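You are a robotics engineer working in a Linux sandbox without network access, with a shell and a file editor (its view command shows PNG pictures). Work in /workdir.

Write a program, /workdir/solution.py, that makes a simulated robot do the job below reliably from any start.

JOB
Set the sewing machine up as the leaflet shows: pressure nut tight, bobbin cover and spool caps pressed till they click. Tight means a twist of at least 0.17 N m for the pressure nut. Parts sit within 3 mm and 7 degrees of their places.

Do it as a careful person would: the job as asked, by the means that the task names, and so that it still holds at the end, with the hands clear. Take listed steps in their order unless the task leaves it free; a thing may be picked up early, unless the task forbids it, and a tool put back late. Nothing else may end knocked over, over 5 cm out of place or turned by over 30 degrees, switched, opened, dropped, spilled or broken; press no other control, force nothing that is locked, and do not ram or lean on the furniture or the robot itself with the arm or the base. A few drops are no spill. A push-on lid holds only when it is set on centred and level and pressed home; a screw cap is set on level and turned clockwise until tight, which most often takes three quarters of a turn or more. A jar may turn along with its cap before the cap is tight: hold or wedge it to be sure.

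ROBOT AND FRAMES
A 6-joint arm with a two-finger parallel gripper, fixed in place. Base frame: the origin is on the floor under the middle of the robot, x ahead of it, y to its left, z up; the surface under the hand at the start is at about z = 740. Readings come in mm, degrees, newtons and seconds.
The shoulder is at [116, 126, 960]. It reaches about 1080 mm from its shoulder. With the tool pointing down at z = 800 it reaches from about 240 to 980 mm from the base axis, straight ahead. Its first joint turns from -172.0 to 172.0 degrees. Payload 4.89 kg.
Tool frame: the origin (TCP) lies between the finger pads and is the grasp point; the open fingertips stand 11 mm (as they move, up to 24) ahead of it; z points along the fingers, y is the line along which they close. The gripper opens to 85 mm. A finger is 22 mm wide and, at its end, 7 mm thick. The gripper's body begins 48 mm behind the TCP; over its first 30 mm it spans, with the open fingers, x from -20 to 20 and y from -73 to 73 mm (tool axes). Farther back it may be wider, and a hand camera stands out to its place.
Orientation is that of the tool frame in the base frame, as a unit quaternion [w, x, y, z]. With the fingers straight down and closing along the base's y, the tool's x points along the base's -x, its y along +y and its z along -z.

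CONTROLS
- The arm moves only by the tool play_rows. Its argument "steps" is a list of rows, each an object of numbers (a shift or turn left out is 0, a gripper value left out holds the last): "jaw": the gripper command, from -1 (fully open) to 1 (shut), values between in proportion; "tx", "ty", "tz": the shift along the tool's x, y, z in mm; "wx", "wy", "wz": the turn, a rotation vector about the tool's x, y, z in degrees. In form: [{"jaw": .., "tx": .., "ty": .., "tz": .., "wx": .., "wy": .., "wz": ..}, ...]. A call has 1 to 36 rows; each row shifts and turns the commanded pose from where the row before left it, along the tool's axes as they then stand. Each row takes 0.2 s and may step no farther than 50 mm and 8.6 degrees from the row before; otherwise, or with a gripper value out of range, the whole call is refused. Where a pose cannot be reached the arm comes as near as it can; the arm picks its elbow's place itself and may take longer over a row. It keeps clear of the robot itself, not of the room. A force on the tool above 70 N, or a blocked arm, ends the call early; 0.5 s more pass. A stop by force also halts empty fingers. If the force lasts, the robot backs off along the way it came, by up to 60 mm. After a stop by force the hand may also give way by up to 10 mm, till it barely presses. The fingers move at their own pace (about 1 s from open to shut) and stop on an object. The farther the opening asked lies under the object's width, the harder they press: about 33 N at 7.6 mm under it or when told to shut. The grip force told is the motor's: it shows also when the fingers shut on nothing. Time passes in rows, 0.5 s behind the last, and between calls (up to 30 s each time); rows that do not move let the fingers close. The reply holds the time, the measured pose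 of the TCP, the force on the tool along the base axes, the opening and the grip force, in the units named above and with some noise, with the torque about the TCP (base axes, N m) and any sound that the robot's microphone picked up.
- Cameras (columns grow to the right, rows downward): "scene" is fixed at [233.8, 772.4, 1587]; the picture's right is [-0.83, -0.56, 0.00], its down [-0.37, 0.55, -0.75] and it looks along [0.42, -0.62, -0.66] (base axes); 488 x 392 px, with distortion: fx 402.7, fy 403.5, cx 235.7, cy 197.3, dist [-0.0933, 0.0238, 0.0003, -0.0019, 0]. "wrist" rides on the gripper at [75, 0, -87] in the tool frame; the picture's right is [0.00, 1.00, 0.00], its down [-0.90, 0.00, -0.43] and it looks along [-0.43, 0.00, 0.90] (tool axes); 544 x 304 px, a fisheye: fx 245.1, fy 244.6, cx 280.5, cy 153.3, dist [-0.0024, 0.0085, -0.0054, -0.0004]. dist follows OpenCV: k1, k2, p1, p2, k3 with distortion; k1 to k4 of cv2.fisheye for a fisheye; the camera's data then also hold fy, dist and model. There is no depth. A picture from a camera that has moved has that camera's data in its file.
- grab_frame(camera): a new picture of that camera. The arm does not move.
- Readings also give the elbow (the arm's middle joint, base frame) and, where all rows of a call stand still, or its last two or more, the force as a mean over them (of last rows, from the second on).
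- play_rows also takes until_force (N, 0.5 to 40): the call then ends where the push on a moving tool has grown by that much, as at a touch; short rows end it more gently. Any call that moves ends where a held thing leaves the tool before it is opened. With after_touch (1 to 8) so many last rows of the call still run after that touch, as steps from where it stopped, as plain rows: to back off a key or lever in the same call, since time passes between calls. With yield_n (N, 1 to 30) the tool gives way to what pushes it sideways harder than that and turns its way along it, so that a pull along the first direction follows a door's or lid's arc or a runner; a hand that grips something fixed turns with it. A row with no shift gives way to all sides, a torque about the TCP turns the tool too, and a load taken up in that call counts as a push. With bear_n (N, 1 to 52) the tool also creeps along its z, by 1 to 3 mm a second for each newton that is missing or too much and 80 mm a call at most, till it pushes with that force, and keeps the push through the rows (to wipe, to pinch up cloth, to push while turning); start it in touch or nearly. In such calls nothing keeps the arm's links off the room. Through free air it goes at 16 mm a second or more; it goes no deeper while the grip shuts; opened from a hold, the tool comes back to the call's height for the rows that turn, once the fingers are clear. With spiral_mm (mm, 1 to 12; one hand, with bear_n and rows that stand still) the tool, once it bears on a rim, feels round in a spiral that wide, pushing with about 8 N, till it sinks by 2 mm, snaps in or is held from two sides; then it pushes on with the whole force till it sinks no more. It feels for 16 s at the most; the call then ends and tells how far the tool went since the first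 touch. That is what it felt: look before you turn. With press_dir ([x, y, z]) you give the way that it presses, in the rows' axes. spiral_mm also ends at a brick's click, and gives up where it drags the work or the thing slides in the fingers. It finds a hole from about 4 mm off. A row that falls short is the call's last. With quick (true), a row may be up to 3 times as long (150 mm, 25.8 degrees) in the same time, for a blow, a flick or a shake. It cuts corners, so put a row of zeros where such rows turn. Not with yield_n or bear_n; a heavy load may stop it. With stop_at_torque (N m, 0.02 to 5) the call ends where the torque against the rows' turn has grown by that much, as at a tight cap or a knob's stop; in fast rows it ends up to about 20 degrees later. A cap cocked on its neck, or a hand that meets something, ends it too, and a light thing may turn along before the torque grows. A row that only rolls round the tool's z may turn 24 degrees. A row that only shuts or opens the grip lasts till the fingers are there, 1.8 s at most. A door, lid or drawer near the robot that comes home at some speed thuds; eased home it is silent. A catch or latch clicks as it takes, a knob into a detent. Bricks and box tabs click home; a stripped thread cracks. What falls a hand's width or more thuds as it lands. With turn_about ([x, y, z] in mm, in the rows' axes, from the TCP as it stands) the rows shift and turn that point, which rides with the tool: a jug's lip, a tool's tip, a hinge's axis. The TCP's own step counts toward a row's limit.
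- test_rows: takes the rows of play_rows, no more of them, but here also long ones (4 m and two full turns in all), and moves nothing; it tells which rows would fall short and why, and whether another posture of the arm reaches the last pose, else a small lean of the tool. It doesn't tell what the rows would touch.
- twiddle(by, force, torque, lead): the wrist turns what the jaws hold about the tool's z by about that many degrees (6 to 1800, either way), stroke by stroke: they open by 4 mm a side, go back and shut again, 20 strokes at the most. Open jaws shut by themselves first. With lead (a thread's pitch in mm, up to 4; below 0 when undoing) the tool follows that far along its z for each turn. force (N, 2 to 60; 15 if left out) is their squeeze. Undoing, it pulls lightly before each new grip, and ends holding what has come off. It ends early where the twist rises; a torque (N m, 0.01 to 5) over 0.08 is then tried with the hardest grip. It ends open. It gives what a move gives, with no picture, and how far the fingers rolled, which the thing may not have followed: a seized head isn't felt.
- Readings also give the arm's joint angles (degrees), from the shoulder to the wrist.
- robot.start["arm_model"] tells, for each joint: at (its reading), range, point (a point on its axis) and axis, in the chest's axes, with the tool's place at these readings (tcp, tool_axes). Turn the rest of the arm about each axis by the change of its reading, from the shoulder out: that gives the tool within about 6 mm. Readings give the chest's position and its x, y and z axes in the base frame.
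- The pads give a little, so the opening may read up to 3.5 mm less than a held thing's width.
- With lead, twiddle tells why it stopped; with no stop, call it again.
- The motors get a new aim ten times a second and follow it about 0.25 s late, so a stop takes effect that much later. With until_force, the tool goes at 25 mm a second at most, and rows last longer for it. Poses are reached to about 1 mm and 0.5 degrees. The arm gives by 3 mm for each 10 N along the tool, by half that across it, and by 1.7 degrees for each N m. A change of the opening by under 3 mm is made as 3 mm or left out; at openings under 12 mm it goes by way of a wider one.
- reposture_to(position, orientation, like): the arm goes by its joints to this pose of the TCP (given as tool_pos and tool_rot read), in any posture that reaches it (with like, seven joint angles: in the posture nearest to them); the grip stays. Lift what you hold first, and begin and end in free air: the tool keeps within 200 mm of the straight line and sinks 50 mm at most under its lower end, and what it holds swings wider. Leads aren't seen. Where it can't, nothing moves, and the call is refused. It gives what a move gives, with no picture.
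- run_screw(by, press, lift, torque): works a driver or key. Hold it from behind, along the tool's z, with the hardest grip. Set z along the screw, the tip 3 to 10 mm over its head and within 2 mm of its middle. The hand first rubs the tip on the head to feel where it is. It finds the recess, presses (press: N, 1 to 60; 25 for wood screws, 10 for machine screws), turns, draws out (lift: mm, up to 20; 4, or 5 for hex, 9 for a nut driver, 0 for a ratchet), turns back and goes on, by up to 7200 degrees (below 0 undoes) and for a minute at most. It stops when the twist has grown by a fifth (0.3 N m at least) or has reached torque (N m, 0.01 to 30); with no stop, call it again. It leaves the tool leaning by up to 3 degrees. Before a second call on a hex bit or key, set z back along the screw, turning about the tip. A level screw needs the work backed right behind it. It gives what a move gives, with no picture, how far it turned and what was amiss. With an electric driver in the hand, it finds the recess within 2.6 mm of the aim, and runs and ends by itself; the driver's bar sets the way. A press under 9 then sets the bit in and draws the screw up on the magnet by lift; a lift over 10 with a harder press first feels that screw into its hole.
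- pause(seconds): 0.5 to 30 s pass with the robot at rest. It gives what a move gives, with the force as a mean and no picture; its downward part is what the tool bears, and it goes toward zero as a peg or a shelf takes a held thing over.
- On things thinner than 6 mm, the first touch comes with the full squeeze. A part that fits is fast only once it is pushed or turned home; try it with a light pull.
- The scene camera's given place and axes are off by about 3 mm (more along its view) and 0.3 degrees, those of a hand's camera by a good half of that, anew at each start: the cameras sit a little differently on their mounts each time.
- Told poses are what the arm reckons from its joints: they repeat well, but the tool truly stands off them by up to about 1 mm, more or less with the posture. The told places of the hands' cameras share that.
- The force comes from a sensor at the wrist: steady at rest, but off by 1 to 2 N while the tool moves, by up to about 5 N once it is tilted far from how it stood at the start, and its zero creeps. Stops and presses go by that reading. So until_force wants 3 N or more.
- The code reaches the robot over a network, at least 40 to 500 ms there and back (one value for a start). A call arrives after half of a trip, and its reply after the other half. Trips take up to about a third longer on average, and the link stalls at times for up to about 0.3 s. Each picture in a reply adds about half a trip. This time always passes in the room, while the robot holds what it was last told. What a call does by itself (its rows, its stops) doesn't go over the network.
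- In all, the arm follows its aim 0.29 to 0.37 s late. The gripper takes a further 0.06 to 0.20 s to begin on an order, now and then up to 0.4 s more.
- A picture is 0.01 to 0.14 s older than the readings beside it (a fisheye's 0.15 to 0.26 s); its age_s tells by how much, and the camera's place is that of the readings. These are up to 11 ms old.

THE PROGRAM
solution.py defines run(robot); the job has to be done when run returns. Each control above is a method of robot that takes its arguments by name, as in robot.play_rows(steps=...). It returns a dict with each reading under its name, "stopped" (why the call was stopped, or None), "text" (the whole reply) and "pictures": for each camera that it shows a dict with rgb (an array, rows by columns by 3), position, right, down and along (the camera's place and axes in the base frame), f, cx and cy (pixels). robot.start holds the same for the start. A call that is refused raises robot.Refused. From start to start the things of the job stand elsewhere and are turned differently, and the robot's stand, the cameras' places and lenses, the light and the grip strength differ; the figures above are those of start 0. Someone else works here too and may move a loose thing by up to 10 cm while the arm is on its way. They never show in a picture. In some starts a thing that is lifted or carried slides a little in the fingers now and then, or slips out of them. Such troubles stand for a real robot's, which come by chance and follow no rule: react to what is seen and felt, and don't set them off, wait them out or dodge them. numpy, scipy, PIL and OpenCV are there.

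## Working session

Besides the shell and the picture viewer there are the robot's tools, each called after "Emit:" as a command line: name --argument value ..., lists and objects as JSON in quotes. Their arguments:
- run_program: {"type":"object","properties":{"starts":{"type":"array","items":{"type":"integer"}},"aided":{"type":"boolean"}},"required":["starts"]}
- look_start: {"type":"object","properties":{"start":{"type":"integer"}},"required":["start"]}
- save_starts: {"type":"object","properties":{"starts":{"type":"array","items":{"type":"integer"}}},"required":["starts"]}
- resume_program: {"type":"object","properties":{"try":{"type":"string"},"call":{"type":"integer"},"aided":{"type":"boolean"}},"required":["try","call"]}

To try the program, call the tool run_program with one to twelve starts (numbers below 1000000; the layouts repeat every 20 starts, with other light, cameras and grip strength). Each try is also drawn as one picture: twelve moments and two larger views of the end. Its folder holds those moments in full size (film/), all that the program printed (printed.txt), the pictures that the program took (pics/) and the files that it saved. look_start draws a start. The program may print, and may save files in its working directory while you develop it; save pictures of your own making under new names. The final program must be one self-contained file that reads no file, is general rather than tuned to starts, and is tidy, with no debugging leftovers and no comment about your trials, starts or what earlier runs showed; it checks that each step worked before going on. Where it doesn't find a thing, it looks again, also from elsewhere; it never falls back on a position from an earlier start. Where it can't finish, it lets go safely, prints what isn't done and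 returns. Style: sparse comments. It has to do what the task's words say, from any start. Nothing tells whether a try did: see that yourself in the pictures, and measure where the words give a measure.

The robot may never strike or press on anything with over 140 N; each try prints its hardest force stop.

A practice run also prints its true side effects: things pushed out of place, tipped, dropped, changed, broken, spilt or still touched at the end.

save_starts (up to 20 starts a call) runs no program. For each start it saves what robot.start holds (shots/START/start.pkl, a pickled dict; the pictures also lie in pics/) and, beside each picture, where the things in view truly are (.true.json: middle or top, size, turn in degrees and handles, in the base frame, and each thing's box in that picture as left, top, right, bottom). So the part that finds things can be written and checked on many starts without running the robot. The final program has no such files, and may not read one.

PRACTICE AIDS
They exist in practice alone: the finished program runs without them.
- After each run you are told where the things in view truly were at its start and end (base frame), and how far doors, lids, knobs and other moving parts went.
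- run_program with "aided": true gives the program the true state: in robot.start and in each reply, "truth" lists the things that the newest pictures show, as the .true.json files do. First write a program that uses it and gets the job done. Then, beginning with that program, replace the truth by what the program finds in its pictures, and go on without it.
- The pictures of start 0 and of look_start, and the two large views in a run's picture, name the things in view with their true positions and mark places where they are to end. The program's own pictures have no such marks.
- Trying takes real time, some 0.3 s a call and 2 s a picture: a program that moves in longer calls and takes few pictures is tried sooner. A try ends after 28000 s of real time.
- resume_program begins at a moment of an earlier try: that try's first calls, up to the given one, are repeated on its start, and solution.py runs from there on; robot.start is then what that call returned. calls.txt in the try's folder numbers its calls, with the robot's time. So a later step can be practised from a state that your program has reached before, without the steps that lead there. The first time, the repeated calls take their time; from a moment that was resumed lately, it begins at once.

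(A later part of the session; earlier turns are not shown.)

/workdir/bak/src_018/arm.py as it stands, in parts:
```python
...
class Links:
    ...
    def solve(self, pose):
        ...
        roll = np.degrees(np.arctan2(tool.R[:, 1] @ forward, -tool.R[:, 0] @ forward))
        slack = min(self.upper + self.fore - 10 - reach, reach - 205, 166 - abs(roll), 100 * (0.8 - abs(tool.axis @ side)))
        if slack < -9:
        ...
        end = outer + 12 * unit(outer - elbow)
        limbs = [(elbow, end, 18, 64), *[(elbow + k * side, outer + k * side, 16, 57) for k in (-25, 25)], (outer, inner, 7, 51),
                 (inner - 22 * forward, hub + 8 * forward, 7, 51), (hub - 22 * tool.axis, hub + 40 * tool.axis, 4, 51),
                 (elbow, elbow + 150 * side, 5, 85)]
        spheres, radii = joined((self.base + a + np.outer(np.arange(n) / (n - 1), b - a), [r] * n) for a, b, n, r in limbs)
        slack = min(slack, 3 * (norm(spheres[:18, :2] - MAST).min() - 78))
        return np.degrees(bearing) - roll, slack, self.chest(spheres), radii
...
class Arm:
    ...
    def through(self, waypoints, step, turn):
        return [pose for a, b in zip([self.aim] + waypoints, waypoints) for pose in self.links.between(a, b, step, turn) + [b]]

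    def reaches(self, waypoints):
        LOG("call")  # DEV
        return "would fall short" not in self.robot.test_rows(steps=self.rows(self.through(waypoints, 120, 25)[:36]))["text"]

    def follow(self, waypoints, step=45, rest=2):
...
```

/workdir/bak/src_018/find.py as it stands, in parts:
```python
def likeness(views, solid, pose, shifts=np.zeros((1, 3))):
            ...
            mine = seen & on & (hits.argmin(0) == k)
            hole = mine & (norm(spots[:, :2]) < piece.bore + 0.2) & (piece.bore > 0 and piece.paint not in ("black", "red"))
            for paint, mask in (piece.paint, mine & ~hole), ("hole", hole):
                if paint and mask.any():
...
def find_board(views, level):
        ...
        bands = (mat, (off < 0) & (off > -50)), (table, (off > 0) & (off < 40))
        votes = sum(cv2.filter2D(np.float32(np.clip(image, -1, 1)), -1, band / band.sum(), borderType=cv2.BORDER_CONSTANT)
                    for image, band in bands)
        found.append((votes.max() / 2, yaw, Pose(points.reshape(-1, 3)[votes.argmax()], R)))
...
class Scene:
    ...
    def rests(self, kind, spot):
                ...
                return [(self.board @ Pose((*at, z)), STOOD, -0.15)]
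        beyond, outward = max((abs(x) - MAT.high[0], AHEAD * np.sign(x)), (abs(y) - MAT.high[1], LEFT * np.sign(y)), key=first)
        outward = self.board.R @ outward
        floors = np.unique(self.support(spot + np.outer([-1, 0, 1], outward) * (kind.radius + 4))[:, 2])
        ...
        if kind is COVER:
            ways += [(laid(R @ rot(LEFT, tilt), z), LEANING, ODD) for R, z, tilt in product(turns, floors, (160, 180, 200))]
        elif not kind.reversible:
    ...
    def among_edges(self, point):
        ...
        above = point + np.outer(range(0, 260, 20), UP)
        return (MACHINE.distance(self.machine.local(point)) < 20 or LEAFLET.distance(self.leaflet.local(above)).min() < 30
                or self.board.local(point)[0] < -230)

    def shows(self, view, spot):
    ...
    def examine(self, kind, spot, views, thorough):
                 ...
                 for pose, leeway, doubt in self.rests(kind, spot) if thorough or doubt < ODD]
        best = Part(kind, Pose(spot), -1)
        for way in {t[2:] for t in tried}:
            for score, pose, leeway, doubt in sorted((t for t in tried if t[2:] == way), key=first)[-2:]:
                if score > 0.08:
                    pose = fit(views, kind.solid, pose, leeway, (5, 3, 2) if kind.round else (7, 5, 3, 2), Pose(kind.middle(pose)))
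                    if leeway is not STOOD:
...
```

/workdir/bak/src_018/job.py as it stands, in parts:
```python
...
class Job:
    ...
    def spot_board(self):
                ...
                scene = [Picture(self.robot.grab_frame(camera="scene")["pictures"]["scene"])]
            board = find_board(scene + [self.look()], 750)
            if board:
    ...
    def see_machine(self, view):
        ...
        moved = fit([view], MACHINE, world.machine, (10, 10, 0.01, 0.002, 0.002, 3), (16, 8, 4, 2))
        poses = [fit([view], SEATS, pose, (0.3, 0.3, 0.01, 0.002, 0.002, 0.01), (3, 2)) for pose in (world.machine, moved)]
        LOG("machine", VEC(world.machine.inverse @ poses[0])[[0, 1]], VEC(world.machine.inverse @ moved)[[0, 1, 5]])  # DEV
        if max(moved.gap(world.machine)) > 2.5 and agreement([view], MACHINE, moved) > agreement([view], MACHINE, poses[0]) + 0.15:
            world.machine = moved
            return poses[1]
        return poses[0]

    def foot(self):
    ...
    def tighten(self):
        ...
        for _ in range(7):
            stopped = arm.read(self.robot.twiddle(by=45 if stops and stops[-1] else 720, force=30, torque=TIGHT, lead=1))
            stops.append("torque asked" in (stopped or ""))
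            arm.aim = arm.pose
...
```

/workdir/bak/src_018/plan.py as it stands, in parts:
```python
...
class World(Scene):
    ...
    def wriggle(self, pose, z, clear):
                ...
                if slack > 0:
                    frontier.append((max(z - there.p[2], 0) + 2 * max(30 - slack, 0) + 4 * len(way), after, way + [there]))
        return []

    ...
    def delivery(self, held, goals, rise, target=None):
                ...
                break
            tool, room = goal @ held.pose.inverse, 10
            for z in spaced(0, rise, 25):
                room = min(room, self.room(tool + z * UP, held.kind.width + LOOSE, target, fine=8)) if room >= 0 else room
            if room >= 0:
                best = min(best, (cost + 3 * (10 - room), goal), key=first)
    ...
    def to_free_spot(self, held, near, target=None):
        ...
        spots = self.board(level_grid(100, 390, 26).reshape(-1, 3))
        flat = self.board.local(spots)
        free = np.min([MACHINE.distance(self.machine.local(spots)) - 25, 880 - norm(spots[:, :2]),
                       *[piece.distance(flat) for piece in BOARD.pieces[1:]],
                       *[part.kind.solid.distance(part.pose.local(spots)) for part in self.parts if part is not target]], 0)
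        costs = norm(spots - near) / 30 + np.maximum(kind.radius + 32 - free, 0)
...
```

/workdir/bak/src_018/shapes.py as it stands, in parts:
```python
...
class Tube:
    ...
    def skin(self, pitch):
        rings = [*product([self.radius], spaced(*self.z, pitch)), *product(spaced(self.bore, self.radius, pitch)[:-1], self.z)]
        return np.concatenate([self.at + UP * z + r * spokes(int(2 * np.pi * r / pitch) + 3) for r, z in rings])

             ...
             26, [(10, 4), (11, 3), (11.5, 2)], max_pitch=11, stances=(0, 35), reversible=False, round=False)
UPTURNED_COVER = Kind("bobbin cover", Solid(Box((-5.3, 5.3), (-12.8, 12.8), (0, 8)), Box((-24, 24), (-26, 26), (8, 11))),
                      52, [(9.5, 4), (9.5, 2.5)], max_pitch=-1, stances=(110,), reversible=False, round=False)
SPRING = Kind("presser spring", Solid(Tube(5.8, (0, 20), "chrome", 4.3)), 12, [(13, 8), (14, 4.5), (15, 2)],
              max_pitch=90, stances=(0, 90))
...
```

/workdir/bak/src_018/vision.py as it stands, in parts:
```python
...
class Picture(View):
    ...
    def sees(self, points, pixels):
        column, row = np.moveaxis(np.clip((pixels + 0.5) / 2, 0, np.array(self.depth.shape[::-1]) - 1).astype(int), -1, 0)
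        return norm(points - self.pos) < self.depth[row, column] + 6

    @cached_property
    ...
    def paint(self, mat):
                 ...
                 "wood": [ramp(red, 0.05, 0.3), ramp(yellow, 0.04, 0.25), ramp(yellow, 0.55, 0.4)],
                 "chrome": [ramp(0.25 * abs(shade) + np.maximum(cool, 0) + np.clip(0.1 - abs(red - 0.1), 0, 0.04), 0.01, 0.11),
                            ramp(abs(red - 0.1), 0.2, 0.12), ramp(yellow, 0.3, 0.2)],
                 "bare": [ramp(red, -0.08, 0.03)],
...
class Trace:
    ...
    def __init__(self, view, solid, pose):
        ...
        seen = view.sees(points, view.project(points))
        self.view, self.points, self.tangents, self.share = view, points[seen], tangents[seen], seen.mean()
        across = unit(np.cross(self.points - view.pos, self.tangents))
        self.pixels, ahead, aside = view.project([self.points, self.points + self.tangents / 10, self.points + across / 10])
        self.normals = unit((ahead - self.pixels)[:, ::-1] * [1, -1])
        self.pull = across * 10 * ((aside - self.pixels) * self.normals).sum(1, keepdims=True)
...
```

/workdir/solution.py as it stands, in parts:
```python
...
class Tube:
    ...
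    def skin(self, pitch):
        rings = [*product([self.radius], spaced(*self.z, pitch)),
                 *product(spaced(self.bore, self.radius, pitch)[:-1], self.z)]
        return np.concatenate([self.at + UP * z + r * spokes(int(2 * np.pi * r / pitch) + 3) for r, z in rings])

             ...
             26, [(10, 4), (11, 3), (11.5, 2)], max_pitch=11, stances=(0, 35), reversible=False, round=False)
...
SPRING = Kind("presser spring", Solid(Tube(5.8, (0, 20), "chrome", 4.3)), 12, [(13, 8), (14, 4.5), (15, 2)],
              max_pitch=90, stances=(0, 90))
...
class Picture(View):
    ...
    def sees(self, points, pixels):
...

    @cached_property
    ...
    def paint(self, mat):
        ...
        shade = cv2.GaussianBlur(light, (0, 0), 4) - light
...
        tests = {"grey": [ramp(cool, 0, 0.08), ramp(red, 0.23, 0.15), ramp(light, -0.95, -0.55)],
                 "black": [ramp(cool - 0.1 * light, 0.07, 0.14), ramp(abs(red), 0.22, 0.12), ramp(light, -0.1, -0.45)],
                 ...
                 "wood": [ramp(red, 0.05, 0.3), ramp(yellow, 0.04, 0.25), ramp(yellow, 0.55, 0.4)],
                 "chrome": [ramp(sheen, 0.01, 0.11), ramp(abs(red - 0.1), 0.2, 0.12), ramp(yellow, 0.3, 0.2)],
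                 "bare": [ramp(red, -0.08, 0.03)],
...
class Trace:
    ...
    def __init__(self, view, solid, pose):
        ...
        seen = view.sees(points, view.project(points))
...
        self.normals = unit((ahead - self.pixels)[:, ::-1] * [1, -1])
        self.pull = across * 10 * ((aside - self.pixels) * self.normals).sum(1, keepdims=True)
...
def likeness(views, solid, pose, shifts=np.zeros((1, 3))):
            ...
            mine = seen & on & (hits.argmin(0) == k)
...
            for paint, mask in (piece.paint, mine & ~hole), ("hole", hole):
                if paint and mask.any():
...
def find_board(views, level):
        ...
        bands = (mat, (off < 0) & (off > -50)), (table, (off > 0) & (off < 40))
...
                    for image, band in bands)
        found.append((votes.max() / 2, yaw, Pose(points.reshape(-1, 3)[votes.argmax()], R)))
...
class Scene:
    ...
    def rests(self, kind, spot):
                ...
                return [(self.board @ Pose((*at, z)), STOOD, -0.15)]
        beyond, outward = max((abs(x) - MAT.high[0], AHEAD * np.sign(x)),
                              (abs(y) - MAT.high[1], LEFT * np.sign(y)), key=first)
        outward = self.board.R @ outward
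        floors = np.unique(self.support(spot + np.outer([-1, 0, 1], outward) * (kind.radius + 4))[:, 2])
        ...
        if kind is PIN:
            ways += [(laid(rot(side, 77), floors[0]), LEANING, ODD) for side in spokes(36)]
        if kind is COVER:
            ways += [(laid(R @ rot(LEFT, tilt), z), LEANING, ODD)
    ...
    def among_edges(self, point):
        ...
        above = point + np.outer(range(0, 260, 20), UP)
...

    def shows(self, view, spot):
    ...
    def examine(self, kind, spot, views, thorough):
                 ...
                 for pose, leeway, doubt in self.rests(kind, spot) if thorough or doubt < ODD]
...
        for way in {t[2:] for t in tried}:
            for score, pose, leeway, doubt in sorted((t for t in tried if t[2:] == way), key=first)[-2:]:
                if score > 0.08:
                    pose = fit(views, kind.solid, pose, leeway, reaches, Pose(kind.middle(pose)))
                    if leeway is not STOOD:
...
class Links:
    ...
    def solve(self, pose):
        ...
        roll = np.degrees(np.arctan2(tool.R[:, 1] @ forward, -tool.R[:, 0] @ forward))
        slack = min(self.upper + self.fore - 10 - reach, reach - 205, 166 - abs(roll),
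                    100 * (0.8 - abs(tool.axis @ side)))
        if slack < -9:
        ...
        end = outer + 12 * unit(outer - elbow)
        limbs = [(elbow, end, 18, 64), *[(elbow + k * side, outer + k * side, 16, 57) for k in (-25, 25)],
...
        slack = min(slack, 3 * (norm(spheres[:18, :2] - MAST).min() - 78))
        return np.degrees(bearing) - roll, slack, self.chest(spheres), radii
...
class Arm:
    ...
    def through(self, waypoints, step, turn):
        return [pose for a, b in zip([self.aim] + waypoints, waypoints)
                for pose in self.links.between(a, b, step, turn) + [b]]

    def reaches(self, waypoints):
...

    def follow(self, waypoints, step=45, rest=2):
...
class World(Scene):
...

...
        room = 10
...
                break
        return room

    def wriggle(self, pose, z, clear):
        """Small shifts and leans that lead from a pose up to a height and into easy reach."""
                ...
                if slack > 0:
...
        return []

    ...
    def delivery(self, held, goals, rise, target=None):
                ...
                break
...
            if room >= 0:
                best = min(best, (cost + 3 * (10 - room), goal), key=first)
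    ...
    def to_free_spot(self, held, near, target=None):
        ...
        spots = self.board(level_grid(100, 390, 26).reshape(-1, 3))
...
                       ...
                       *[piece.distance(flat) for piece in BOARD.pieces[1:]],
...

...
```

```bash
cd /workdir && export OMP_NUM_THREADS=1 OPENBLAS_NUM_THREADS=1 && cat > tidy1.py <<'E'
from ed import sub
sub('shapes','''        rings = [*product([self.radius], spaced(*self.z, pitch)), *product(spaced(self.bore, self.radius, pitch)[:-1], self.z)]
''','''        rings = [*product([self.radius], spaced(*self.z, pitch)),
                 *product(spaced(self.bore, self.radius, pitch)[:-1], self.z)]
''')
sub('shapes','''UPTURNED_COVER = Kind("bobbin cover", Solid(Box((-5.3, 5.3), (-12.8, 12.8), (0, 8)), Box((-24, 24), (-26, 26), (8, 11))),
                      52, [(9.5, 4), (9.5, 2.5)], max_pitch=-1, stances=(110,), reversible=False, round=False)
''','''UPTURNED_COVER = replace(COVER, solid=Solid(Box((-5, 5), (-13, 13), (0, 8)), Box((-24, 24), (-26, 26), (8, 11))),
                         width=52, holds=[(9.5, 4), (9.5, 2.5)], max_pitch=-1, stances=(110,))
''')
sub('vision','''        column, row = np.moveaxis(np.clip((pixels + 0.5) / 2, 0, np.array(self.depth.shape[::-1]) - 1).astype(int), -1, 0)
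        return norm(points - self.pos) < self.depth[row, column] + 6
''','''        cells = np.clip((pixels + 0.5) / 2, 0, np.array(self.depth.shape[::-1]) - 1).astype(int)
        return norm(points - self.pos) < self.depth[cells[..., 1], cells[..., 0]] + 6
''')
sub('vision','''        tests = {"grey"''','''        sheen = 0.25 * abs(shade) + np.maximum(cool, 0) + np.clip(0.1 - abs(red - 0.1), 0, 0.04)
        tests = {"grey"''')
sub('vision','''[ramp(0.25 * abs(shade) + np.maximum(cool, 0) + np.clip(0.1 - abs(red - 0.1), 0, 0.04), 0.01, 0.11),
                            ramp(''','''[ramp(sheen, 0.01, 0.11), ramp(''')
sub('vision','''        self.view, self.points, self.tangents, self.share = view, points[seen], tangents[seen], seen.mean()
        across = unit(np.cross(self.points - view.pos, self.tangents))
        self.pixels, ahead, aside = view.project([self.points, self.points + self.tangents / 10, self.points + across / 10])
''','''        points, tangents = points[seen], tangents[seen]
        self.view, self.points, self.share = view, points, seen.mean()
        across = unit(np.cross(points - view.pos, tangents))
        self.pixels, ahead, aside = view.project([points, points + tangents / 10, points + across / 10])
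''')
sub('find','''            hole = mine & (norm(spots[:, :2]) < piece.bore + 0.2) & (piece.bore > 0 and piece.paint not in ("black", "red"))
''','''            bore_shows = piece.bore > 0 and piece.paint not in ("black", "red")
            hole = mine & (norm(spots[:, :2]) < piece.bore + 0.2) & bore_shows
''')
sub('find','''        votes = sum(cv2.filter2D(np.float32(np.clip(image, -1, 1)), -1, band / band.sum(), borderType=cv2.BORDER_CONSTANT)
''','''        votes = sum(cv2.filter2D(np.float32(image).clip(-1, 1), -1, band / band.sum(), borderType=cv2.BORDER_CONSTANT)
''')
sub('find','''        beyond, outward = max((abs(x) - MAT.high[0], AHEAD * np.sign(x)), (abs(y) - MAT.high[1], LEFT * np.sign(y)), key=first)
''','''        beyond, outward = max((abs(x) - MAT.high[0], AHEAD * np.sign(x)),
                              (abs(y) - MAT.high[1], LEFT * np.sign(y)), key=first)
''')
sub('find','''LEANING, ODD) for R, z, tilt in product''','''LEANING, ODD)
                     for R, z, tilt in product''')
sub('find','''        return (MACHINE.distance(self.machine.local(point)) < 20 or LEAFLET.distance(self.leaflet.local(above)).min() < 30
                or self.board.local(point)[0] < -230)
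''','''        return (MACHINE.distance(self.machine.local(point)) < 20 or self.board.local(point)[0] < -230
                or LEAFLET.distance(self.leaflet.local(above)).min() < 30)
''')
sub('find','''        best = Part(kind, Pose(spot), -1)
''','''        best, reaches = Part(kind, Pose(spot), -1), (5, 3, 2) if kind.round else (7, 5, 3, 2)
''')
sub('find','leeway, (5, 3, 2) if kind.round else (7, 5, 3, 2), Pose(','leeway, reaches, Pose(')
sub('arm','''reach - 205, 166 - abs(roll), 100 *''','''reach - 205, 166 - abs(roll),
                    100 *''')
sub('arm','''        limbs = [(elbow, end, 18, 64), *[(elbow + k * side, outer + k * side, 16, 57) for k in (-25, 25)], (outer, inner, 7, 51),
                 (inner - 22 * forward, hub + 8 * forward, 7, 51), (hub - 22 * tool.axis, hub + 40 * tool.axis, 4, 51),
                 (elbow, elbow + 150 * side, 5, 85)]
        spheres, radii = joined((self.base + a + np.outer(np.arange(n) / (n - 1), b - a), [r] * n) for a, b, n, r in limbs)
''','''        limbs = [(elbow, end, 18, 64), *[(elbow + k * side, outer + k * side, 16, 57) for k in (-25, 25)],
                 (outer, inner, 7, 51), (inner - 22 * forward, hub + 8 * forward, 7, 51),
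                 (hub - 22 * tool.axis, hub + 40 * tool.axis, 4, 51), (elbow, elbow + 150 * side, 5, 85)]
        spheres, radii = joined((self.base + a + np.outer(np.arange(count) / (count - 1), b - a), [radius] * count)
                                for a, b, count, radius in limbs)
''')
sub('arm','''zip([self.aim] + waypoints, waypoints) for pose''','''zip([self.aim] + waypoints, waypoints)
                for pose''')
sub('arm','''        return "would fall short" not in self.robot.test_rows(steps=self.rows(self.through(waypoints, 120, 25)[:36]))["text"]
''','''        reply = self.robot.test_rows(steps=self.rows(self.through(waypoints, 120, 25)[:36]))
        return "would fall short" not in reply["text"]
''')
sub('plan','''                    frontier.append((max(z - there.p[2], 0) + 2 * max(30 - slack, 0) + 4 * len(way), after, way + [there]))
''','''                    cost = max(z - there.p[2], 0) + 2 * max(30 - slack, 0) + 4 * len(way)
                    frontier.append((cost, after, way + [there]))
''')
sub('plan','''            tool, room = goal @ held.pose.inverse, 10
            for z in spaced(0, rise, 25):
                room = min(room, self.room(tool + z * UP, held.kind.width + LOOSE, target, fine=8)) if room >= 0 else room
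''','''            room = self.room_along(goal @ held.pose.inverse, rise * UP, held.kind.width + LOOSE, target, 8)
''')
sub('plan','''    def wriggle(self''','''    def room_along(self, tool, shift, opening, target, fine=1):
        """The least room on a short straight move, up to 10 mm."""
        room = 10
        for length in spaced(0, norm(shift), 26):
            room = min(room, self.room(tool + length * unit(shift), opening, target, fine=fine))
            if room < 0:
                break
        return room

    def wriggle(self''')
sub('plan','''        flat = self.board.local(spots)
        free =''','''        flat, others = self.board.local(spots), [part for part in self.parts if part is not target]
        free =''')
sub('plan','for part in self.parts if part is not target]], 0)','for part in others]], 0)')
sub('plan','''                at_low_corner = aside * take.R[2, 0] < -1
                if take.axis[2] < -0.6 and (pose.axis[2] > -0.5 or not kind.reversible) and (at_low_corner or not aside):
''','''                on_its_head = kind.reversible and pose.axis[2] < -0.5
                at_low_corner = aside * take.R[2, 0] < -1
                if take.axis[2] < -0.6 and not on_its_head and (at_low_corner or not aside):
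''')
sub('plan','''                room = 10
                for back in 0, STANDOFF / 2, STANDOFF:
                    if room >= 0:
                        room = min(room, self.room(take + -back * take.axis, kind.width + extra, part, fine=3))
                if room >= 0 and self.room(take, kind.width + 3, part) >= 0 and self.room(take + 25 * UP, kind.width + 3, part) >= 0:
''','''                room = self.room_along(take, -STANDOFF * take.axis, kind.width + extra, part, 3)
                if room >= 0 and self.room_along(take, 25 * UP, kind.width + 3, part) >= 0:
''')
sub('job','''        poses = [fit([view], SEATS, pose, (0.3, 0.3, 0.01, 0.002, 0.002, 0.01), (3, 2)) for pose in (world.machine, moved)]
''','''        old, new = [fit([view], SEATS, pose, (0.3, 0.3, 0.01, 0.002, 0.002, 0.01), (3, 2))
                    for pose in (world.machine, moved)]
''')
sub('job','world.machine.inverse @ poses[0])','world.machine.inverse @ old)')
sub('job','''        if max(moved.gap(world.machine)) > 2.5 and agreement([view], MACHINE, moved) > agreement([view], MACHINE, poses[0]) + 0.15:
            world.machine = moved
            return poses[1]
        return poses[0]
''','''        gain = agreement([view], MACHINE, moved) - agreement([view], MACHINE, old)
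        if max(moved.gap(world.machine)) > 2.5 and gain > 0.15:
            world.machine = moved
            return new
        return old
''')
sub('job','''            stopped = arm.read(self.robot.twiddle(by=45 if stops and stops[-1] else 720, force=30, torque=TIGHT, lead=1))
''','''            turn = 45 if stops and stops[-1] else 720
            stopped = arm.read(self.robot.twiddle(by=turn, force=30, torque=TIGHT, lead=1))
''')
sub('job','find_board(scene + [self.look()], 750)','find_board(scene + [self.look()], TABLE_HEIGHT - TABLE_Z)')
sub('job','TIGHT = 0.25\n','TIGHT = 0.25  # N m\nTABLE_HEIGHT = 740\n')
E
python3 tidy1.py; bash build.sh; awk 'length>120' solution.py | wc -l; python3 t_plan.py 22 33 | grep -v leaflet; grep -E "turned|rolled|twist" runs/018_start61/log.txt | cut -c1-260
```

```text
0
22 boca(p0 l47)>(p11 l11) fubo(p0 l6)>(p11 l11) boco(p0 l12)>(p11 l11) prsp prnu embo(p20 l20) sppi sppi spfe spfe tesp pisp spca spca 19s
33 boca(p11 l11) fubo(p0 l10)>(p11 l11) boco(p20 l20)>(p11 l11) prsp? prnu(p30 l30)> embo(p20 l20) sppi sppi spfe spfe tesp(p60 l30) pisp spca spca 17s
   .140 t309 [590.9, -30.6, 1015.8] F [0.1, 0.2, -0.5] w 37.3 0.0  {'fingers rolled': 720.0, 'strokes': 6}
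   .142 t364 [590.8, -30.8, 1015.1] F [-0.3, 0.3, -0.5] w 37.3 0.1  {'fingers rolled': 720.0, 'strokes': 6}
   .144 t420 [590.8, -30.6, 1014.3] F [-0.1, -0.3, 0.0] w 37.3 0.0  {'fingers rolled': 720.0, 'strokes': 6}
   .146 t448 [590.8, -30.9, 1013.9] F [-0.5, 0.3, -0.2] w 36.3 0.1 the twist at the wrist rose to the torque asked for {'fingers rolled': 171.0, 'strokes': 4}
   .148 t462 [591.1, -30.9, 1014.1] F [-0.5, 0.3, 0.2] w 36.3 0.1 the twist at the wrist rose to the torque asked for {'fingers rolled': 0.0, 'strokes': 2}
```

```bash
cd /workdir && bash build.sh dev && rm -rf bak/src_019 && cp -r src bak/src_019; ls runs | tail -2
```

```text
018_start67
018_start68
```

Emit:
run_program --starts '[69,70,71,72,73,74,75,76,77,78,79,80]' --aided false

```text
start 69: the program ran to its end; ended at 1208 s after 437 calls; force stops 0; side effects: none; picture: runs/019_start69/film.png
truly, at the start (base frame, mm): bobbin case middle [85.0, 983.0, 757.0], turned 159.0 degrees; full bobbin middle [1.0, 841.0, 756.0], turned -132.0 degrees; empty bobbin middle [168.0, 779.0, 756.0], turned -11.0 degrees; presser spring middle [124.0, 796.0, 760.0], turned -65.0 degrees; spool felt middle [448.0, 398.0, 761.0], turned -45.0 degrees; teal spool middle [585.0, 490.0, 771.0], turned -89.0 degrees; spool felt middle [497.0, 349.0, 761.0], turned -45.0 degrees; pink spool middle [544.0, 296.0, 771.0], turned 81.0 degrees; bobbin cover middle [84.0, 860.0, 761.0], turned 148.0 degrees; pressure nut middle [238.0, 837.0, 757.0], turned -82.0 degrees; spool cap middle [480.0, 665.0, 757.0], turned 92.0 degrees; spool cap middle [554.0, 591.0, 757.0], turned -93.0 degrees; sewing machine middle [336.0, 630.0, 872.0], turned -45.0 degrees
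truly, at the end (base frame, mm): empty bobbin middle [426.0, 551.0, 973.0], turned -85.0 degrees; presser spring middle [298.0, 680.0, 972.0], turned -143.0 degrees; teal spool middle [345.0, 633.0, 996.0], turned -45.0 degrees; pink spool middle [387.0, 591.0, 996.0], turned 139.0 degrees; bobbin cover middle [250.0, 727.0, 793.0], turned -45.0 degrees; pressure nut middle [299.0, 679.0, 989.0], turned -169.0 degrees; spool cap middle [387.0, 591.0, 1026.0], turned 92.0 degrees; spool cap middle [345.0, 632.0, 1026.0], turned -107.0 degrees; sewing machine middle [336.0, 631.0, 872.0], turned -45.0 degrees; sewing machine board middle [335.0, 632.0, 753.0], turned -45.0 degrees
The sewing machine is set up.

start 70: the program ran to its end; ended at 931 s after 391 calls; force stops 0; side effects: none; picture: runs/019_start70/film.png
truly, at the start (base frame, mm): bobbin case middle [483.0, -136.0, 757.0], turned -157.0 degrees; full bobbin middle [704.0, -310.0, 756.0], turned 125.0 degrees; empty bobbin middle [633.0, -15.0, 756.0], turned -73.0 degrees; presser spring middle [844.0, -132.0, 760.0], turned -44.0 degrees; spool pin middle [246.0, -635.0, 786.0], turned -135.0 degrees; spool felt middle [257.0, -448.0, 761.0], turned -135.0 degrees; teal spool middle [313.0, -671.0, 771.0], turned 105.0 degrees; spool pin middle [190.0, -578.0, 786.0], turned -135.0 degrees; spool felt middle [207.0, -497.0, 761.0], turned -135.0 degrees; pink spool middle [190.0, -430.0, 771.0], turned -10.0 degrees; bobbin cover middle [659.0, -154.0, 756.0], turned 136.0 degrees; pressure nut middle [757.0, -85.0, 757.0], turned 90.0 degrees; spool cap middle [310.0, -332.0, 757.0], turned -89.0 degrees; spool cap middle [235.0, -597.0, 757.0], turned -4.0 degrees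; sewing machine middle [489.0, -335.0, 872.0], turned -135.0 degrees
truly, at the end (base frame, mm): empty bobbin middle [410.0, -425.0, 973.0], turned -119.0 degrees; presser spring middle [538.0, -299.0, 972.0], turned -53.0 degrees; teal spool middle [491.0, -345.0, 996.0], turned 165.0 degrees; pink spool middle [450.0, -386.0, 996.0], turned 48.0 degrees; bobbin cover middle [586.0, -250.0, 793.0], turned 45.0 degrees; pressure nut middle [538.0, -298.0, 989.0], turned -136.0 degrees; spool cap middle [491.0, -345.0, 1026.0], turned -74.0 degrees; spool cap middle [450.0, -386.0, 1026.0], turned 26.0 degrees; sewing machine middle [489.0, -336.0, 872.0], turned -135.0 degrees; sewing machine board middle [490.0, -334.0, 753.0], turned -135.0 degrees
full bobbin: stopped in row 14: the held thing left the tool; the commanded pose is now the measured one
The sewing machine is set up.

start 71: the program ran to its end; ended at 859 s after 377 calls; force stops 0; side effects: none; picture: runs/019_start71/film.png
truly, at the start (base frame, mm): bobbin case middle [723.0, -227.0, 757.0], turned 153.0 degrees; full bobbin middle [638.0, -260.0, 756.0], turned 66.0 degrees; empty bobbin middle [658.0, -209.0, 756.0], turned 116.0 degrees; spool pin middle [211.0, -812.0, 786.0], turned -135.0 degrees; spool felt middle [221.0, -624.0, 761.0], turned -135.0 degrees; teal spool middle [288.0, -745.0, 771.0], turned 55.0 degrees; spool pin middle [154.0, -755.0, 786.0], turned -135.0 degrees; spool felt middle [172.0, -674.0, 761.0], turned -135.0 degrees; pink spool middle [359.0, -807.0, 771.0], turned 133.0 degrees; bobbin cover middle [674.0, -165.0, 756.0], turned -77.0 degrees; pressure nut middle [583.0, -193.0, 757.0], turned 55.0 degrees; spool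 cap middle [130.0, -712.0, 757.0], turned 92.0 degrees; spool cap middle [95.0, -752.0, 757.0], turned 113.0 degrees; sewing machine middle [454.0, -512.0, 872.0], turned -135.0 degrees; sewing machine board middle [455.0, -511.0, 753.0], turned -135.0 degrees
truly, at the end (base frame, mm): empty bobbin middle [375.0, -602.0, 973.0], turned 71.0 degrees; presser spring middle [503.0, -475.0, 972.0], turned 59.0 degrees; teal spool middle [456.0, -523.0, 996.0], turned 42.0 degrees; pink spool middle [415.0, -563.0, 996.0], turned 105.0 degrees; bobbin cover middle [550.0, -427.0, 793.0], turned -135.0 degrees; pressure nut middle [502.0, -475.0, 989.0], turned -143.0 degrees; spool cap middle [456.0, -522.0, 1026.0], turned 119.0 degrees; spool cap middle [414.0, -563.0, 1026.0], turned 142.0 degrees; sewing machine middle [454.0, -512.0, 872.0], turned -135.0 degrees; sewing machine board middle [455.0, -511.0, 753.0], turned -135.0 degrees
The sewing machine is set up.

start 72: the program ran to its end; ended at 1036 s after 406 calls; force stops 0; side effects: none; picture: runs/019_start72/film.png
truly, at the start (base frame, mm): bobbin case middle [800.0, -132.0, 757.0], turned -19.0 degrees; empty bobbin middle [675.0, -97.0, 756.0], turned -81.0 degrees; spool pin middle [388.0, -635.0, 786.0], turned -135.0 degrees; spool felt middle [398.0, -448.0, 761.0], turned -135.0 degrees; teal spool middle [420.0, -496.0, 771.0], turned 97.0 degrees; spool pin middle [331.0, -578.0, 786.0], turned -135.0 degrees; spool felt middle [349.0, -497.0, 761.0], turned -135.0 degrees; pink spool middle [319.0, -386.0, 754.0], turned 44.0 degrees; bobbin cover middle [912.0, -38.0, 756.0], turned 45.0 degrees; pressure nut middle [629.0, -158.0, 757.0], turned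 -106.0 degrees; spool cap middle [558.0, -630.0, 754.0], turned -15.0 degrees; spool cap middle [306.0, -614.0, 757.0], turned 137.0 degrees; sewing machine middle [630.0, -335.0, 872.0], turned -135.0 degrees
truly, at the end (base frame, mm): empty bobbin middle [552.0, -426.0, 973.0], turned -96.0 degrees; presser spring middle [679.0, -298.0, 972.0], turned -99.0 degrees; teal spool middle [633.0, -345.0, 996.0], turned 141.0 degrees; pink spool middle [591.0, -387.0, 996.0], turned 165.0 degrees; bobbin cover middle [727.0, -250.0, 793.0], turned -135.0 degrees; pressure nut middle [679.0, -298.0, 989.0], turned 92.0 degrees; spool cap middle [591.0, -386.0, 1026.0], turned -22.0 degrees; spool cap middle [633.0, -345.0, 1026.0], turned 168.0 degrees; sewing machine middle [631.0, -336.0, 872.0], turned -135.0 degrees; sewing machine board middle [632.0, -334.0, 753.0], turned -135.0 degrees
presser spring: it isn't in the fingers as it should be
The sewing machine is set up.

start 73: the program ran to its end; ended at 1019 s after 418 calls; force stops 0; side effects: none; picture: runs/019_start73/film.png
truly, at the start (base frame, mm): bobbin case middle [506.0, 749.0, 757.0], turned 14.0 degrees; full bobbin middle [486.0, 400.0, 756.0], turned 81.0 degrees; empty bobbin middle [601.0, 607.0, 756.0], turned 46.0 degrees; spool felt middle [548.0, 115.0, 761.0], turned -90.0 degrees; teal spool middle [750.0, -96.0, 754.0], turned 0.0 degrees; spool felt middle [548.0, 45.0, 761.0], turned -90.0 degrees; pink spool middle [491.0, 22.0, 771.0], turned 131.0 degrees; bobbin cover middle [635.0, 772.0, 756.0], turned -159.0 degrees; pressure nut middle [721.0, 655.0, 757.0], turned -151.0 degrees; spool cap middle [722.0, 141.0, 757.0], turned 13.0 degrees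; spool cap middle [777.0, 30.0, 757.0], turned 55.0 degrees; sewing machine middle [633.0, 358.0, 872.0], turned -90.0 degrees
truly, at the end (base frame, mm): empty bobbin middle [642.0, 239.0, 973.0], turned -30.0 degrees; presser spring middle [641.0, 420.0, 972.0], turned -68.0 degrees; teal spool middle [641.0, 353.0, 996.0], turned 15.0 degrees; pink spool middle [642.0, 294.0, 996.0], turned -179.0 degrees; bobbin cover middle [641.0, 487.0, 793.0], turned 90.0 degrees; pressure nut middle [641.0, 419.0, 989.0], turned 107.0 degrees; spool cap middle [642.0, 353.0, 1026.0], turned -43.0 degrees; spool cap middle [642.0, 295.0, 1026.0], turned 88.0 degrees; sewing machine middle [633.0, 359.0, 872.0], turned -90.0 degrees; sewing machine board middle [633.0, 360.0, 753.0], turned -90.0 degrees
The sewing machine is set up.

start 74: the program ran to its end; ended at 975 s after 391 calls; force stops 0; side effects: none; picture: runs/019_start74/film.png
truly, at the start (base frame, mm): bobbin case middle [565.0, 403.0, 757.0], turned -114.0 degrees; empty bobbin middle [493.0, -35.0, 756.0], turned -100.0 degrees; presser spring middle [505.0, 149.0, 760.0], turned -122.0 degrees; spool felt middle [548.0, -235.0, 761.0], turned -90.0 degrees; teal spool middle [639.0, -416.0, 771.0], turned 124.0 degrees; spool felt middle [548.0, -305.0, 761.0], turned -90.0 degrees; pink spool middle [495.0, -278.0, 771.0], turned -41.0 degrees; bobbin cover middle [568.0, 259.0, 756.0], turned -116.0 degrees; pressure nut middle [717.0, 287.0, 757.0], turned -125.0 degrees; spool cap middle [677.0, -293.0, 757.0], turned 0.0 degrees; spool cap middle [766.0, -354.0, 757.0], turned 37.0 degrees
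truly, at the end (base frame, mm): empty bobbin middle [641.0, -112.0, 973.0], turned -118.0 degrees; teal spool middle [641.0, 3.0, 996.0], turned -151.0 degrees; pink spool middle [641.0, -56.0, 996.0], turned -58.0 degrees; bobbin cover middle [641.0, 137.0, 793.0], turned 90.0 degrees; pressure nut middle [641.0, 69.0, 989.0], turned 52.0 degrees; spool cap middle [641.0, 3.0, 1026.0], turned 27.0 degrees; spool cap middle [641.0, -55.0, 1026.0], turned 68.0 degrees; sewing machine middle [633.0, 8.0, 872.0], turned -90.0 degrees; sewing machine board middle [633.0, 10.0, 753.0], turned -90.0 degrees
The sewing machine is set up.

start 75: the program ran to its end; ended at 1041 s after 410 calls; force stops 0; side effects: none; picture: runs/019_start75/film.png
truly, at the start (base frame, mm): bobbin case middle [855.0, 246.0, 757.0], turned -154.0 degrees; full bobbin middle [637.0, 147.0, 756.0], turned -143.0 degrees; empty bobbin middle [587.0, 201.0, 756.0], turned 125.0 degrees; presser spring middle [606.0, -25.0, 760.0], turned -109.0 degrees; spool pin middle [773.0, -475.0, 786.0], turned -90.0 degrees; spool felt middle [648.0, -335.0, 761.0], turned -90.0 degrees; teal spool middle [546.0, -269.0, 754.0], turned 88.0 degrees; spool pin middle [693.0, -475.0, 786.0], turned -90.0 degrees; spool felt middle [648.0, -405.0, 761.0], turned -90.0 degrees; pink spool middle [728.0, -399.0, 771.0], turned -144.0 degrees; bobbin cover middle [778.0, 133.0, 756.0], turned 165.0 degrees; pressure nut middle [655.0, 320.0, 757.0], turned -25.0 degrees; spool cap middle [729.0, -483.0, 757.0], turned -165.0 degrees
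truly, at the end (base frame, mm): empty bobbin middle [741.0, -211.0, 973.0], turned 93.0 degrees; presser spring middle [741.0, -31.0, 972.0], turned -112.0 degrees; teal spool middle [742.0, -98.0, 996.0], turned -43.0 degrees; pink spool middle [741.0, -155.0, 996.0], turned -158.0 degrees; bobbin cover middle [741.0, 37.0, 793.0], turned 90.0 degrees; pressure nut middle [741.0, -31.0, 989.0], turned 125.0 degrees; spool cap middle [741.0, -155.0, 1026.0], turned -37.0 degrees; spool cap middle [742.0, -97.0, 1026.0], turned -135.0 degrees; sewing machine middle [733.0, -92.0, 872.0], turned -90.0 degrees; sewing machine board middle [733.0, -90.0, 753.0], turned -90.0 degrees
The sewing machine is set up.

start 76: the program ran to its end; ended at 1263 s after 478 calls; force stops 0; side effects: none; picture: runs/019_start76/film.png
truly, at the start (base frame, mm): bobbin case middle [422.0, -353.0, 757.0], turned -152.0 degrees; full bobbin middle [441.0, -303.0, 751.0], turned -150.0 degrees; empty bobbin middle [833.0, -160.0, 756.0], turned 150.0 degrees; presser spring middle [887.0, -273.0, 760.0], turned -143.0 degrees; spool pin middle [282.0, -741.0, 786.0], turned -135.0 degrees; spool felt middle [292.0, -554.0, 761.0], turned -135.0 degrees; teal spool middle [238.0, -808.0, 755.0], turned 140.0 degrees; spool pin middle [225.0, -684.0, 786.0], turned -135.0 degrees; spool felt middle [243.0, -603.0, 761.0], turned -135.0 degrees; pink spool middle [163.0, -642.0, 771.0], turned 33.0 degrees; bobbin cover middle [793.0, -201.0, 762.0], turned 121.0 degrees; pressure nut middle [892.0, -221.0, 757.0], turned 159.0 degrees; spool cap middle [340.0, -765.0, 757.0], turned 5.0 degrees; spool cap middle [221.0, -538.0, 757.0], turned 39.0 degrees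; sewing machine middle [524.0, -441.0, 872.0], turned -135.0 degrees
truly, at the end (base frame, mm): empty bobbin middle [445.0, -531.0, 973.0], turned 120.0 degrees; presser spring middle [573.0, -404.0, 972.0], turned -154.0 degrees; teal spool middle [527.0, -451.0, 996.0], turned -179.0 degrees; pink spool middle [485.0, -492.0, 996.0], turned 15.0 degrees; bobbin cover middle [621.0, -356.0, 793.0], turned 45.0 degrees; pressure nut middle [573.0, -404.0, 989.0], turned -41.0 degrees; spool cap middle [527.0, -451.0, 1026.0], turned 22.0 degrees; spool cap middle [485.0, -492.0, 1026.0], turned 69.0 degrees; sewing machine middle [525.0, -442.0, 872.0], turned -135.0 degrees; sewing machine board middle [526.0, -440.0, 753.0], turned -135.0 degrees
spool felt: stopped in row 8: the held thing left the tool; the commanded pose is now the measured one
spool felt: it isn't in the fingers as it should be
spool felt: stopped in row 8: the held thing left the tool; the commanded pose is now the measured one
The sewing machine is set up.

start 77: the program ran to its end; ended at 917 s after 397 calls; force stops 0; side effects: none; picture: runs/019_start77/film.png
truly, at the start (base frame, mm): bobbin case middle [592.0, -114.0, 757.0], turned -149.0 degrees; full bobbin middle [289.0, -354.0, 756.0], turned 62.0 degrees; empty bobbin middle [496.0, -265.0, 756.0], turned 50.0 degrees; presser spring middle [481.0, -174.0, 760.0], turned -130.0 degrees; spool pin middle [140.0, -741.0, 786.0], turned -135.0 degrees; spool felt middle [151.0, -554.0, 761.0], turned -135.0 degrees; teal spool middle [243.0, -391.0, 771.0], turned 150.0 degrees; spool pin middle [84.0, -684.0, 786.0], turned -135.0 degrees; spool felt middle [101.0, -603.0, 761.0], turned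 -135.0 degrees; pink spool middle [316.0, -765.0, 754.0], turned 39.0 degrees; bobbin cover middle [518.0, -84.0, 754.0], turned -47.0 degrees; pressure nut middle [583.0, -180.0, 757.0], turned -146.0 degrees; spool cap middle [196.0, -699.0, 757.0], turned 85.0 degrees; spool cap middle [190.0, -791.0, 757.0], turned -33.0 degrees
truly, at the end (base frame, mm): empty bobbin middle [304.0, -531.0, 973.0], turned -54.0 degrees; presser spring middle [431.0, -404.0, 972.0], turned -157.0 degrees; teal spool middle [386.0, -452.0, 996.0], turned 121.0 degrees; pink spool middle [344.0, -493.0, 996.0], turned 60.0 degrees; bobbin cover middle [480.0, -356.0, 793.0], turned -135.0 degrees; pressure nut middle [432.0, -405.0, 989.0], turned 1.0 degrees; spool cap middle [386.0, -452.0, 1026.0], turned 114.0 degrees; spool cap middle [344.0, -493.0, 1026.0], turned -19.0 degrees; sewing machine middle [383.0, -442.0, 872.0], turned -135.0 degrees; sewing machine board middle [384.0, -441.0, 753.0], turned -135.0 degrees
The sewing machine is set up.

start 78: the program ran to its end; ended at 1077 s after 438 calls; force stops 0; side effects: none; picture: runs/019_start78/film.png
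truly, at the start (base frame, mm): bobbin case middle [476.0, -199.0, 755.0], turned -8.0 degrees; full bobbin middle [711.0, -369.0, 756.0], turned -102.0 degrees; empty bobbin middle [550.0, -273.0, 756.0], turned 108.0 degrees; spool pin middle [140.0, -812.0, 786.0], turned -135.0 degrees; spool felt middle [151.0, -624.0, 761.0], turned -135.0 degrees; teal spool middle [315.0, -764.0, 771.0], turned 53.0 degrees; spool pin middle [83.0, -755.0, 786.0], turned -135.0 degrees; spool felt middle [101.0, -674.0, 761.0], turned -135.0 degrees; pink spool middle [228.0, -477.0, 771.0], turned 175.0 degrees; bobbin cover middle [580.0, -153.0, 756.0], turned -175.0 degrees; pressure nut middle [603.0, -260.0, 757.0], turned 49.0 degrees; spool cap middle [165.0, -509.0, 754.0], turned 105.0 degrees; spool cap middle [59.0, -608.0, 753.0], turned 72.0 degrees
truly, at the end (base frame, mm): empty bobbin middle [304.0, -602.0, 973.0], turned 78.0 degrees; presser spring middle [432.0, -475.0, 972.0], turned -68.0 degrees; teal spool middle [385.0, -523.0, 996.0], turned 21.0 degrees; pink spool middle [344.0, -563.0, 996.0], turned 144.0 degrees; bobbin cover middle [480.0, -427.0, 793.0], turned 45.0 degrees; pressure nut middle [432.0, -475.0, 989.0], turned -154.0 degrees; spool cap middle [344.0, -563.0, 1026.0], turned 114.0 degrees; spool cap middle [386.0, -523.0, 1026.0], turned 60.0 degrees; sewing machine middle [383.0, -512.0, 872.0], turned -135.0 degrees; sewing machine board middle [384.0, -511.0, 753.0], turned -135.0 degrees
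The sewing machine is set up.

start 79: the program ran to its end; ended at 936 s after 393 calls; force stops 0; side effects: none; picture: runs/019_start79/film.png
truly, at the start (base frame, mm): bobbin case middle [458.0, -257.0, 757.0], turned -144.0 degrees; full bobbin middle [697.0, -354.0, 756.0], turned -151.0 degrees; empty bobbin middle [655.0, -399.0, 756.0], turned -42.0 degrees; presser spring middle [550.0, -277.0, 760.0], turned -34.0 degrees; spool pin middle [176.0, -776.0, 786.0], turned -135.0 degrees; spool felt middle [186.0, -589.0, 761.0], turned -135.0 degrees; teal spool middle [193.0, -513.0, 771.0], turned -26.0 degrees; spool pin middle [119.0, -720.0, 786.0], turned -135.0 degrees; spool felt middle [137.0, -638.0, 761.0], turned -135.0 degrees; pink spool middle [221.0, -760.0, 771.0], turned 18.0 degrees; bobbin cover middle [560.0, -124.0, 756.0], turned 34.0 degrees; pressure nut middle [756.0, -276.0, 757.0], turned 1.0 degrees; spool cap middle [233.0, -451.0, 757.0], turned 75.0 degrees; spool cap middle [259.0, -624.0, 757.0], turned 51.0 degrees; sewing machine middle [418.0, -477.0, 872.0], turned -135.0 degrees
truly, at the end (base frame, mm): empty bobbin middle [340.0, -568.0, 973.0], turned -75.0 degrees; presser spring middle [467.0, -440.0, 972.0], turned -52.0 degrees; teal spool middle [421.0, -487.0, 996.0], turned -45.0 degrees; pink spool middle [380.0, -528.0, 996.0], turned 2.0 degrees; bobbin cover middle [515.0, -392.0, 793.0], turned -135.0 degrees; pressure nut middle [467.0, -440.0, 989.0], turned 147.0 degrees; spool cap middle [379.0, -528.0, 1026.0], turned 73.0 degrees; spool cap middle [420.0, -487.0, 1026.0], turned -23.0 degrees; sewing machine middle [419.0, -477.0, 872.0], turned -135.0 degrees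; sewing machine board middle [419.0, -476.0, 753.0], turned -135.0 degrees
The sewing machine is set up.

start 80: the program ran to its end; ended at 1161 s after 439 calls; force stops 0; side effects: none; picture: runs/019_start80/film.png
truly, at the start (base frame, mm): bobbin case middle [527.0, 270.0, 757.0], turned 96.0 degrees; full bobbin middle [522.0, 400.0, 756.0], turned -116.0 degrees; empty bobbin middle [596.0, 386.0, 756.0], turned 173.0 degrees; spool pin middle [673.0, -325.0, 786.0], turned -90.0 degrees; spool felt middle [548.0, -185.0, 761.0], turned -90.0 degrees; teal spool middle [722.0, -202.0, 771.0], turned -106.0 degrees; spool pin middle [593.0, -325.0, 786.0], turned -90.0 degrees; spool felt middle [548.0, -255.0, 761.0], turned -90.0 degrees; pink spool middle [821.0, -262.0, 754.0], turned -84.0 degrees; bobbin cover middle [678.0, 440.0, 756.0], turned 93.0 degrees; pressure nut middle [762.0, 224.0, 757.0], turned 77.0 degrees; spool cap middle [549.0, -343.0, 757.0], turned 166.0 degrees; spool cap middle [598.0, -226.0, 757.0], turned 178.0 degrees; sewing machine middle [633.0, 58.0, 872.0], turned -90.0 degrees
truly, at the end (base frame, mm): empty bobbin middle [641.0, -61.0, 973.0], turned 142.0 degrees; presser spring middle [640.0, 119.0, 972.0], turned -8.0 degrees; teal spool middle [642.0, 53.0, 996.0], turned -46.0 degrees; pink spool middle [641.0, -5.0, 996.0], turned -86.0 degrees; bobbin cover middle [641.0, 187.0, 793.0], turned -90.0 degrees; pressure nut middle [641.0, 119.0, 989.0], turned -104.0 degrees; spool cap middle [641.0, -5.0, 1026.0], turned -159.0 degrees; spool cap middle [641.0, 53.0, 1026.0], turned -163.0 degrees; sewing machine middle [633.0, 58.0, 872.0], turned -90.0 degrees; sewing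 machine board middle [633.0, 60.0, 753.0], turned -90.0 degrees
The sewing machine is set up.
```

```bash
cd /workdir && python3 sm.py 019 | sed 's/; the commanded[^>]*//; s/{[a-z ]*in row [0-9]*: the held thing left the tool}//g; s/r720 r720 r720//' | cut -c1-420; python3 sm.py 019_start74 -v | grep prsp; grep -c SNAP <(python3 sm.py 019 -v); grep -h -o "{'[a-z ,]*" runs/01[89]*/log.txt | sort | uniq -c; grep -h -o "'heard': '[a-z ,]*" runs/01[89]*/log.txt | sort | uniq -c
```

```text
== 019_start69
[117] prsp <120:sweep [130. 0.] 0.33 0.17> <123:not there 0.13> <126:sweep [130. 0.] 0.36 0.18> <129:sweep [ 130. -180.] 0.15 0.13> <132:sweep [130. 180.] 0.14 0.06> <135:sweep [-130. -0.] 0.08 0.08> <138:sweep [-130. -180.] 0.24 0.13> <141:sweep [-130. 180.] 0.29 0.28> <144:not there 0.0> s0.43 <147:not there 0.11> s0.54 s0.52 h0.18 z+0.7 low213.32 in0.34/+0.5
   pic 94 cpu 95
== 019_start70
[54] fubo s0.82 s0.82  {heard: thud} <68:SETBACK stopped in row 14: the held thing left the tool> s0.78 s0.81 h0.30 z-1.8*(0.48) low32.48 in0.61/-0.5
[169] embo s0.85 s0.76 h0.13 z+1.5*(0.24) low215.31 T pre-0.86
   pic 82 cpu 78
== 019_start71
   pic 79 cpu 69
== 019_start72
[99] prsp s0.57 s0.51 <109:SETBACK it isn't in the fingers as it should be> <114:not there -1> s0.51 s0.49 h0.31 z+0.4 low213.57 in0.41/-0.5
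   pic 84 cpu 76
== 019_start73
[187] embo s0.70 s0.78 h-0.04 z+5.4*(0.16) T T T <208:hemmed True 227.57> low214.86 T pre-0.4
[320] tesp s0.73/90° s0.65/90° h0.39 z+0.8*(0.45) low226.38 in0.78/-1.0
   pic 85 cpu 86
== 019_start74
[54] fubo s0.81 s0.80 h0.62 z-0.9*(0.67) low31.82 in0.74/+0.0
   pic 82 cpu 81
== 019_start75
[54] fubo s0.81 s0.77 h0.63 z+0.9*(0.68) low32.96 in0.59/+0.5
[209] sppi s0.45 s0.42 h0.37 z+1.7 T <227:hemmed False 232.26> <227:slid 11.26> {the tool went since the first touch: [-0.5, 1.6, -1.7]} T T <233:spiral True 205.41> low204.0 T pre-0.54
[288] tesp s0.70/90° s0.66/90° h0.53 z+0.2 T <309:hemmed False 279.0> {the tool went since the first touch: [2.3, -1.2, -2.3]} T T <315:spiral True 223.06> low223.06 in0.67/+2.0
   pic 83 cpu 76
== 019_start76
[33] boca <36:not there -1> s0.74 s0.74 h0.37 z-0.3 low31.86 in0.61/+0.0
[244] sppi s0.55 s0.55 h0.00 z+2.1 TILT(0.04) low205.72 T pre-0.69
[272] spfe s1.04 s1.02  {heard: thud} <285:SETBACK stopped in row 8: the held thing left the tool> s0.71 s0.78/23° s0.75/21° STAGE <299:SETBACK it isn't in the fingers as it should be> s1.05 s1.03 h0.75 z-0.3 low224.1 in0.84/+1.5
[324] spfe s0.72 s0.80/22° s0.78/22° STAGE T s0.87 s0.86  {heard: thud} <357:SETBACK stopped in row 8: the held thing left the tool> s0.88 s0.87 h0.75 z-0.4 low224.56 in0.85/-1.0
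   pic 99 cpu 123
== 019_start77
[33] boca s0.80 s0.78 <39:gone presser spring [ 482.26 -172.96 759.91 0.52]> h0.39 z-0.3 low31.57 in0.61/+0.0
   pic 82 cpu 75
== 019_start78
   pic 89 cpu 93
== 019_start79
[211] sppi s0.51 s0.48 h0.00 z+2.1*(0.41) low203.14 T pre-0.3
   pic 80 cpu 76
== 019_start80
[374] spca s0.81 s0.75 h0.48 z-0.6 T <393:hemmed False 279.01> {the tool went since the first touch: [-2.8, -0.5, -1.3]} T <399:spiral False 268.62> h0.44 z+0.3 T <407:hemmed False 278.11> {the tool went since the first touch: [0.0, 2.4, -0.3]} <411:spiral False 268.41> h0.45 z+1.5 T <419:hemmed False 277.31> {the tool went since the first touch: [-2.4, -0.4, 0.0]} <423:spiral False 268.51> h0.47 z+1.1 SNAP low266.91
   pic 86 cpu 85
[98] prsp s0.60 s0.58 h0.41 z+2.1 m(0.0,0.1) low213.09 m(0.1,0.2) in0.47/+2.5
36
    100 {'fingers rolled
     66 {'heard
      5 {'the tool went since the first touch
     60 'heard': 'snap
      6 'heard': 'thud
```

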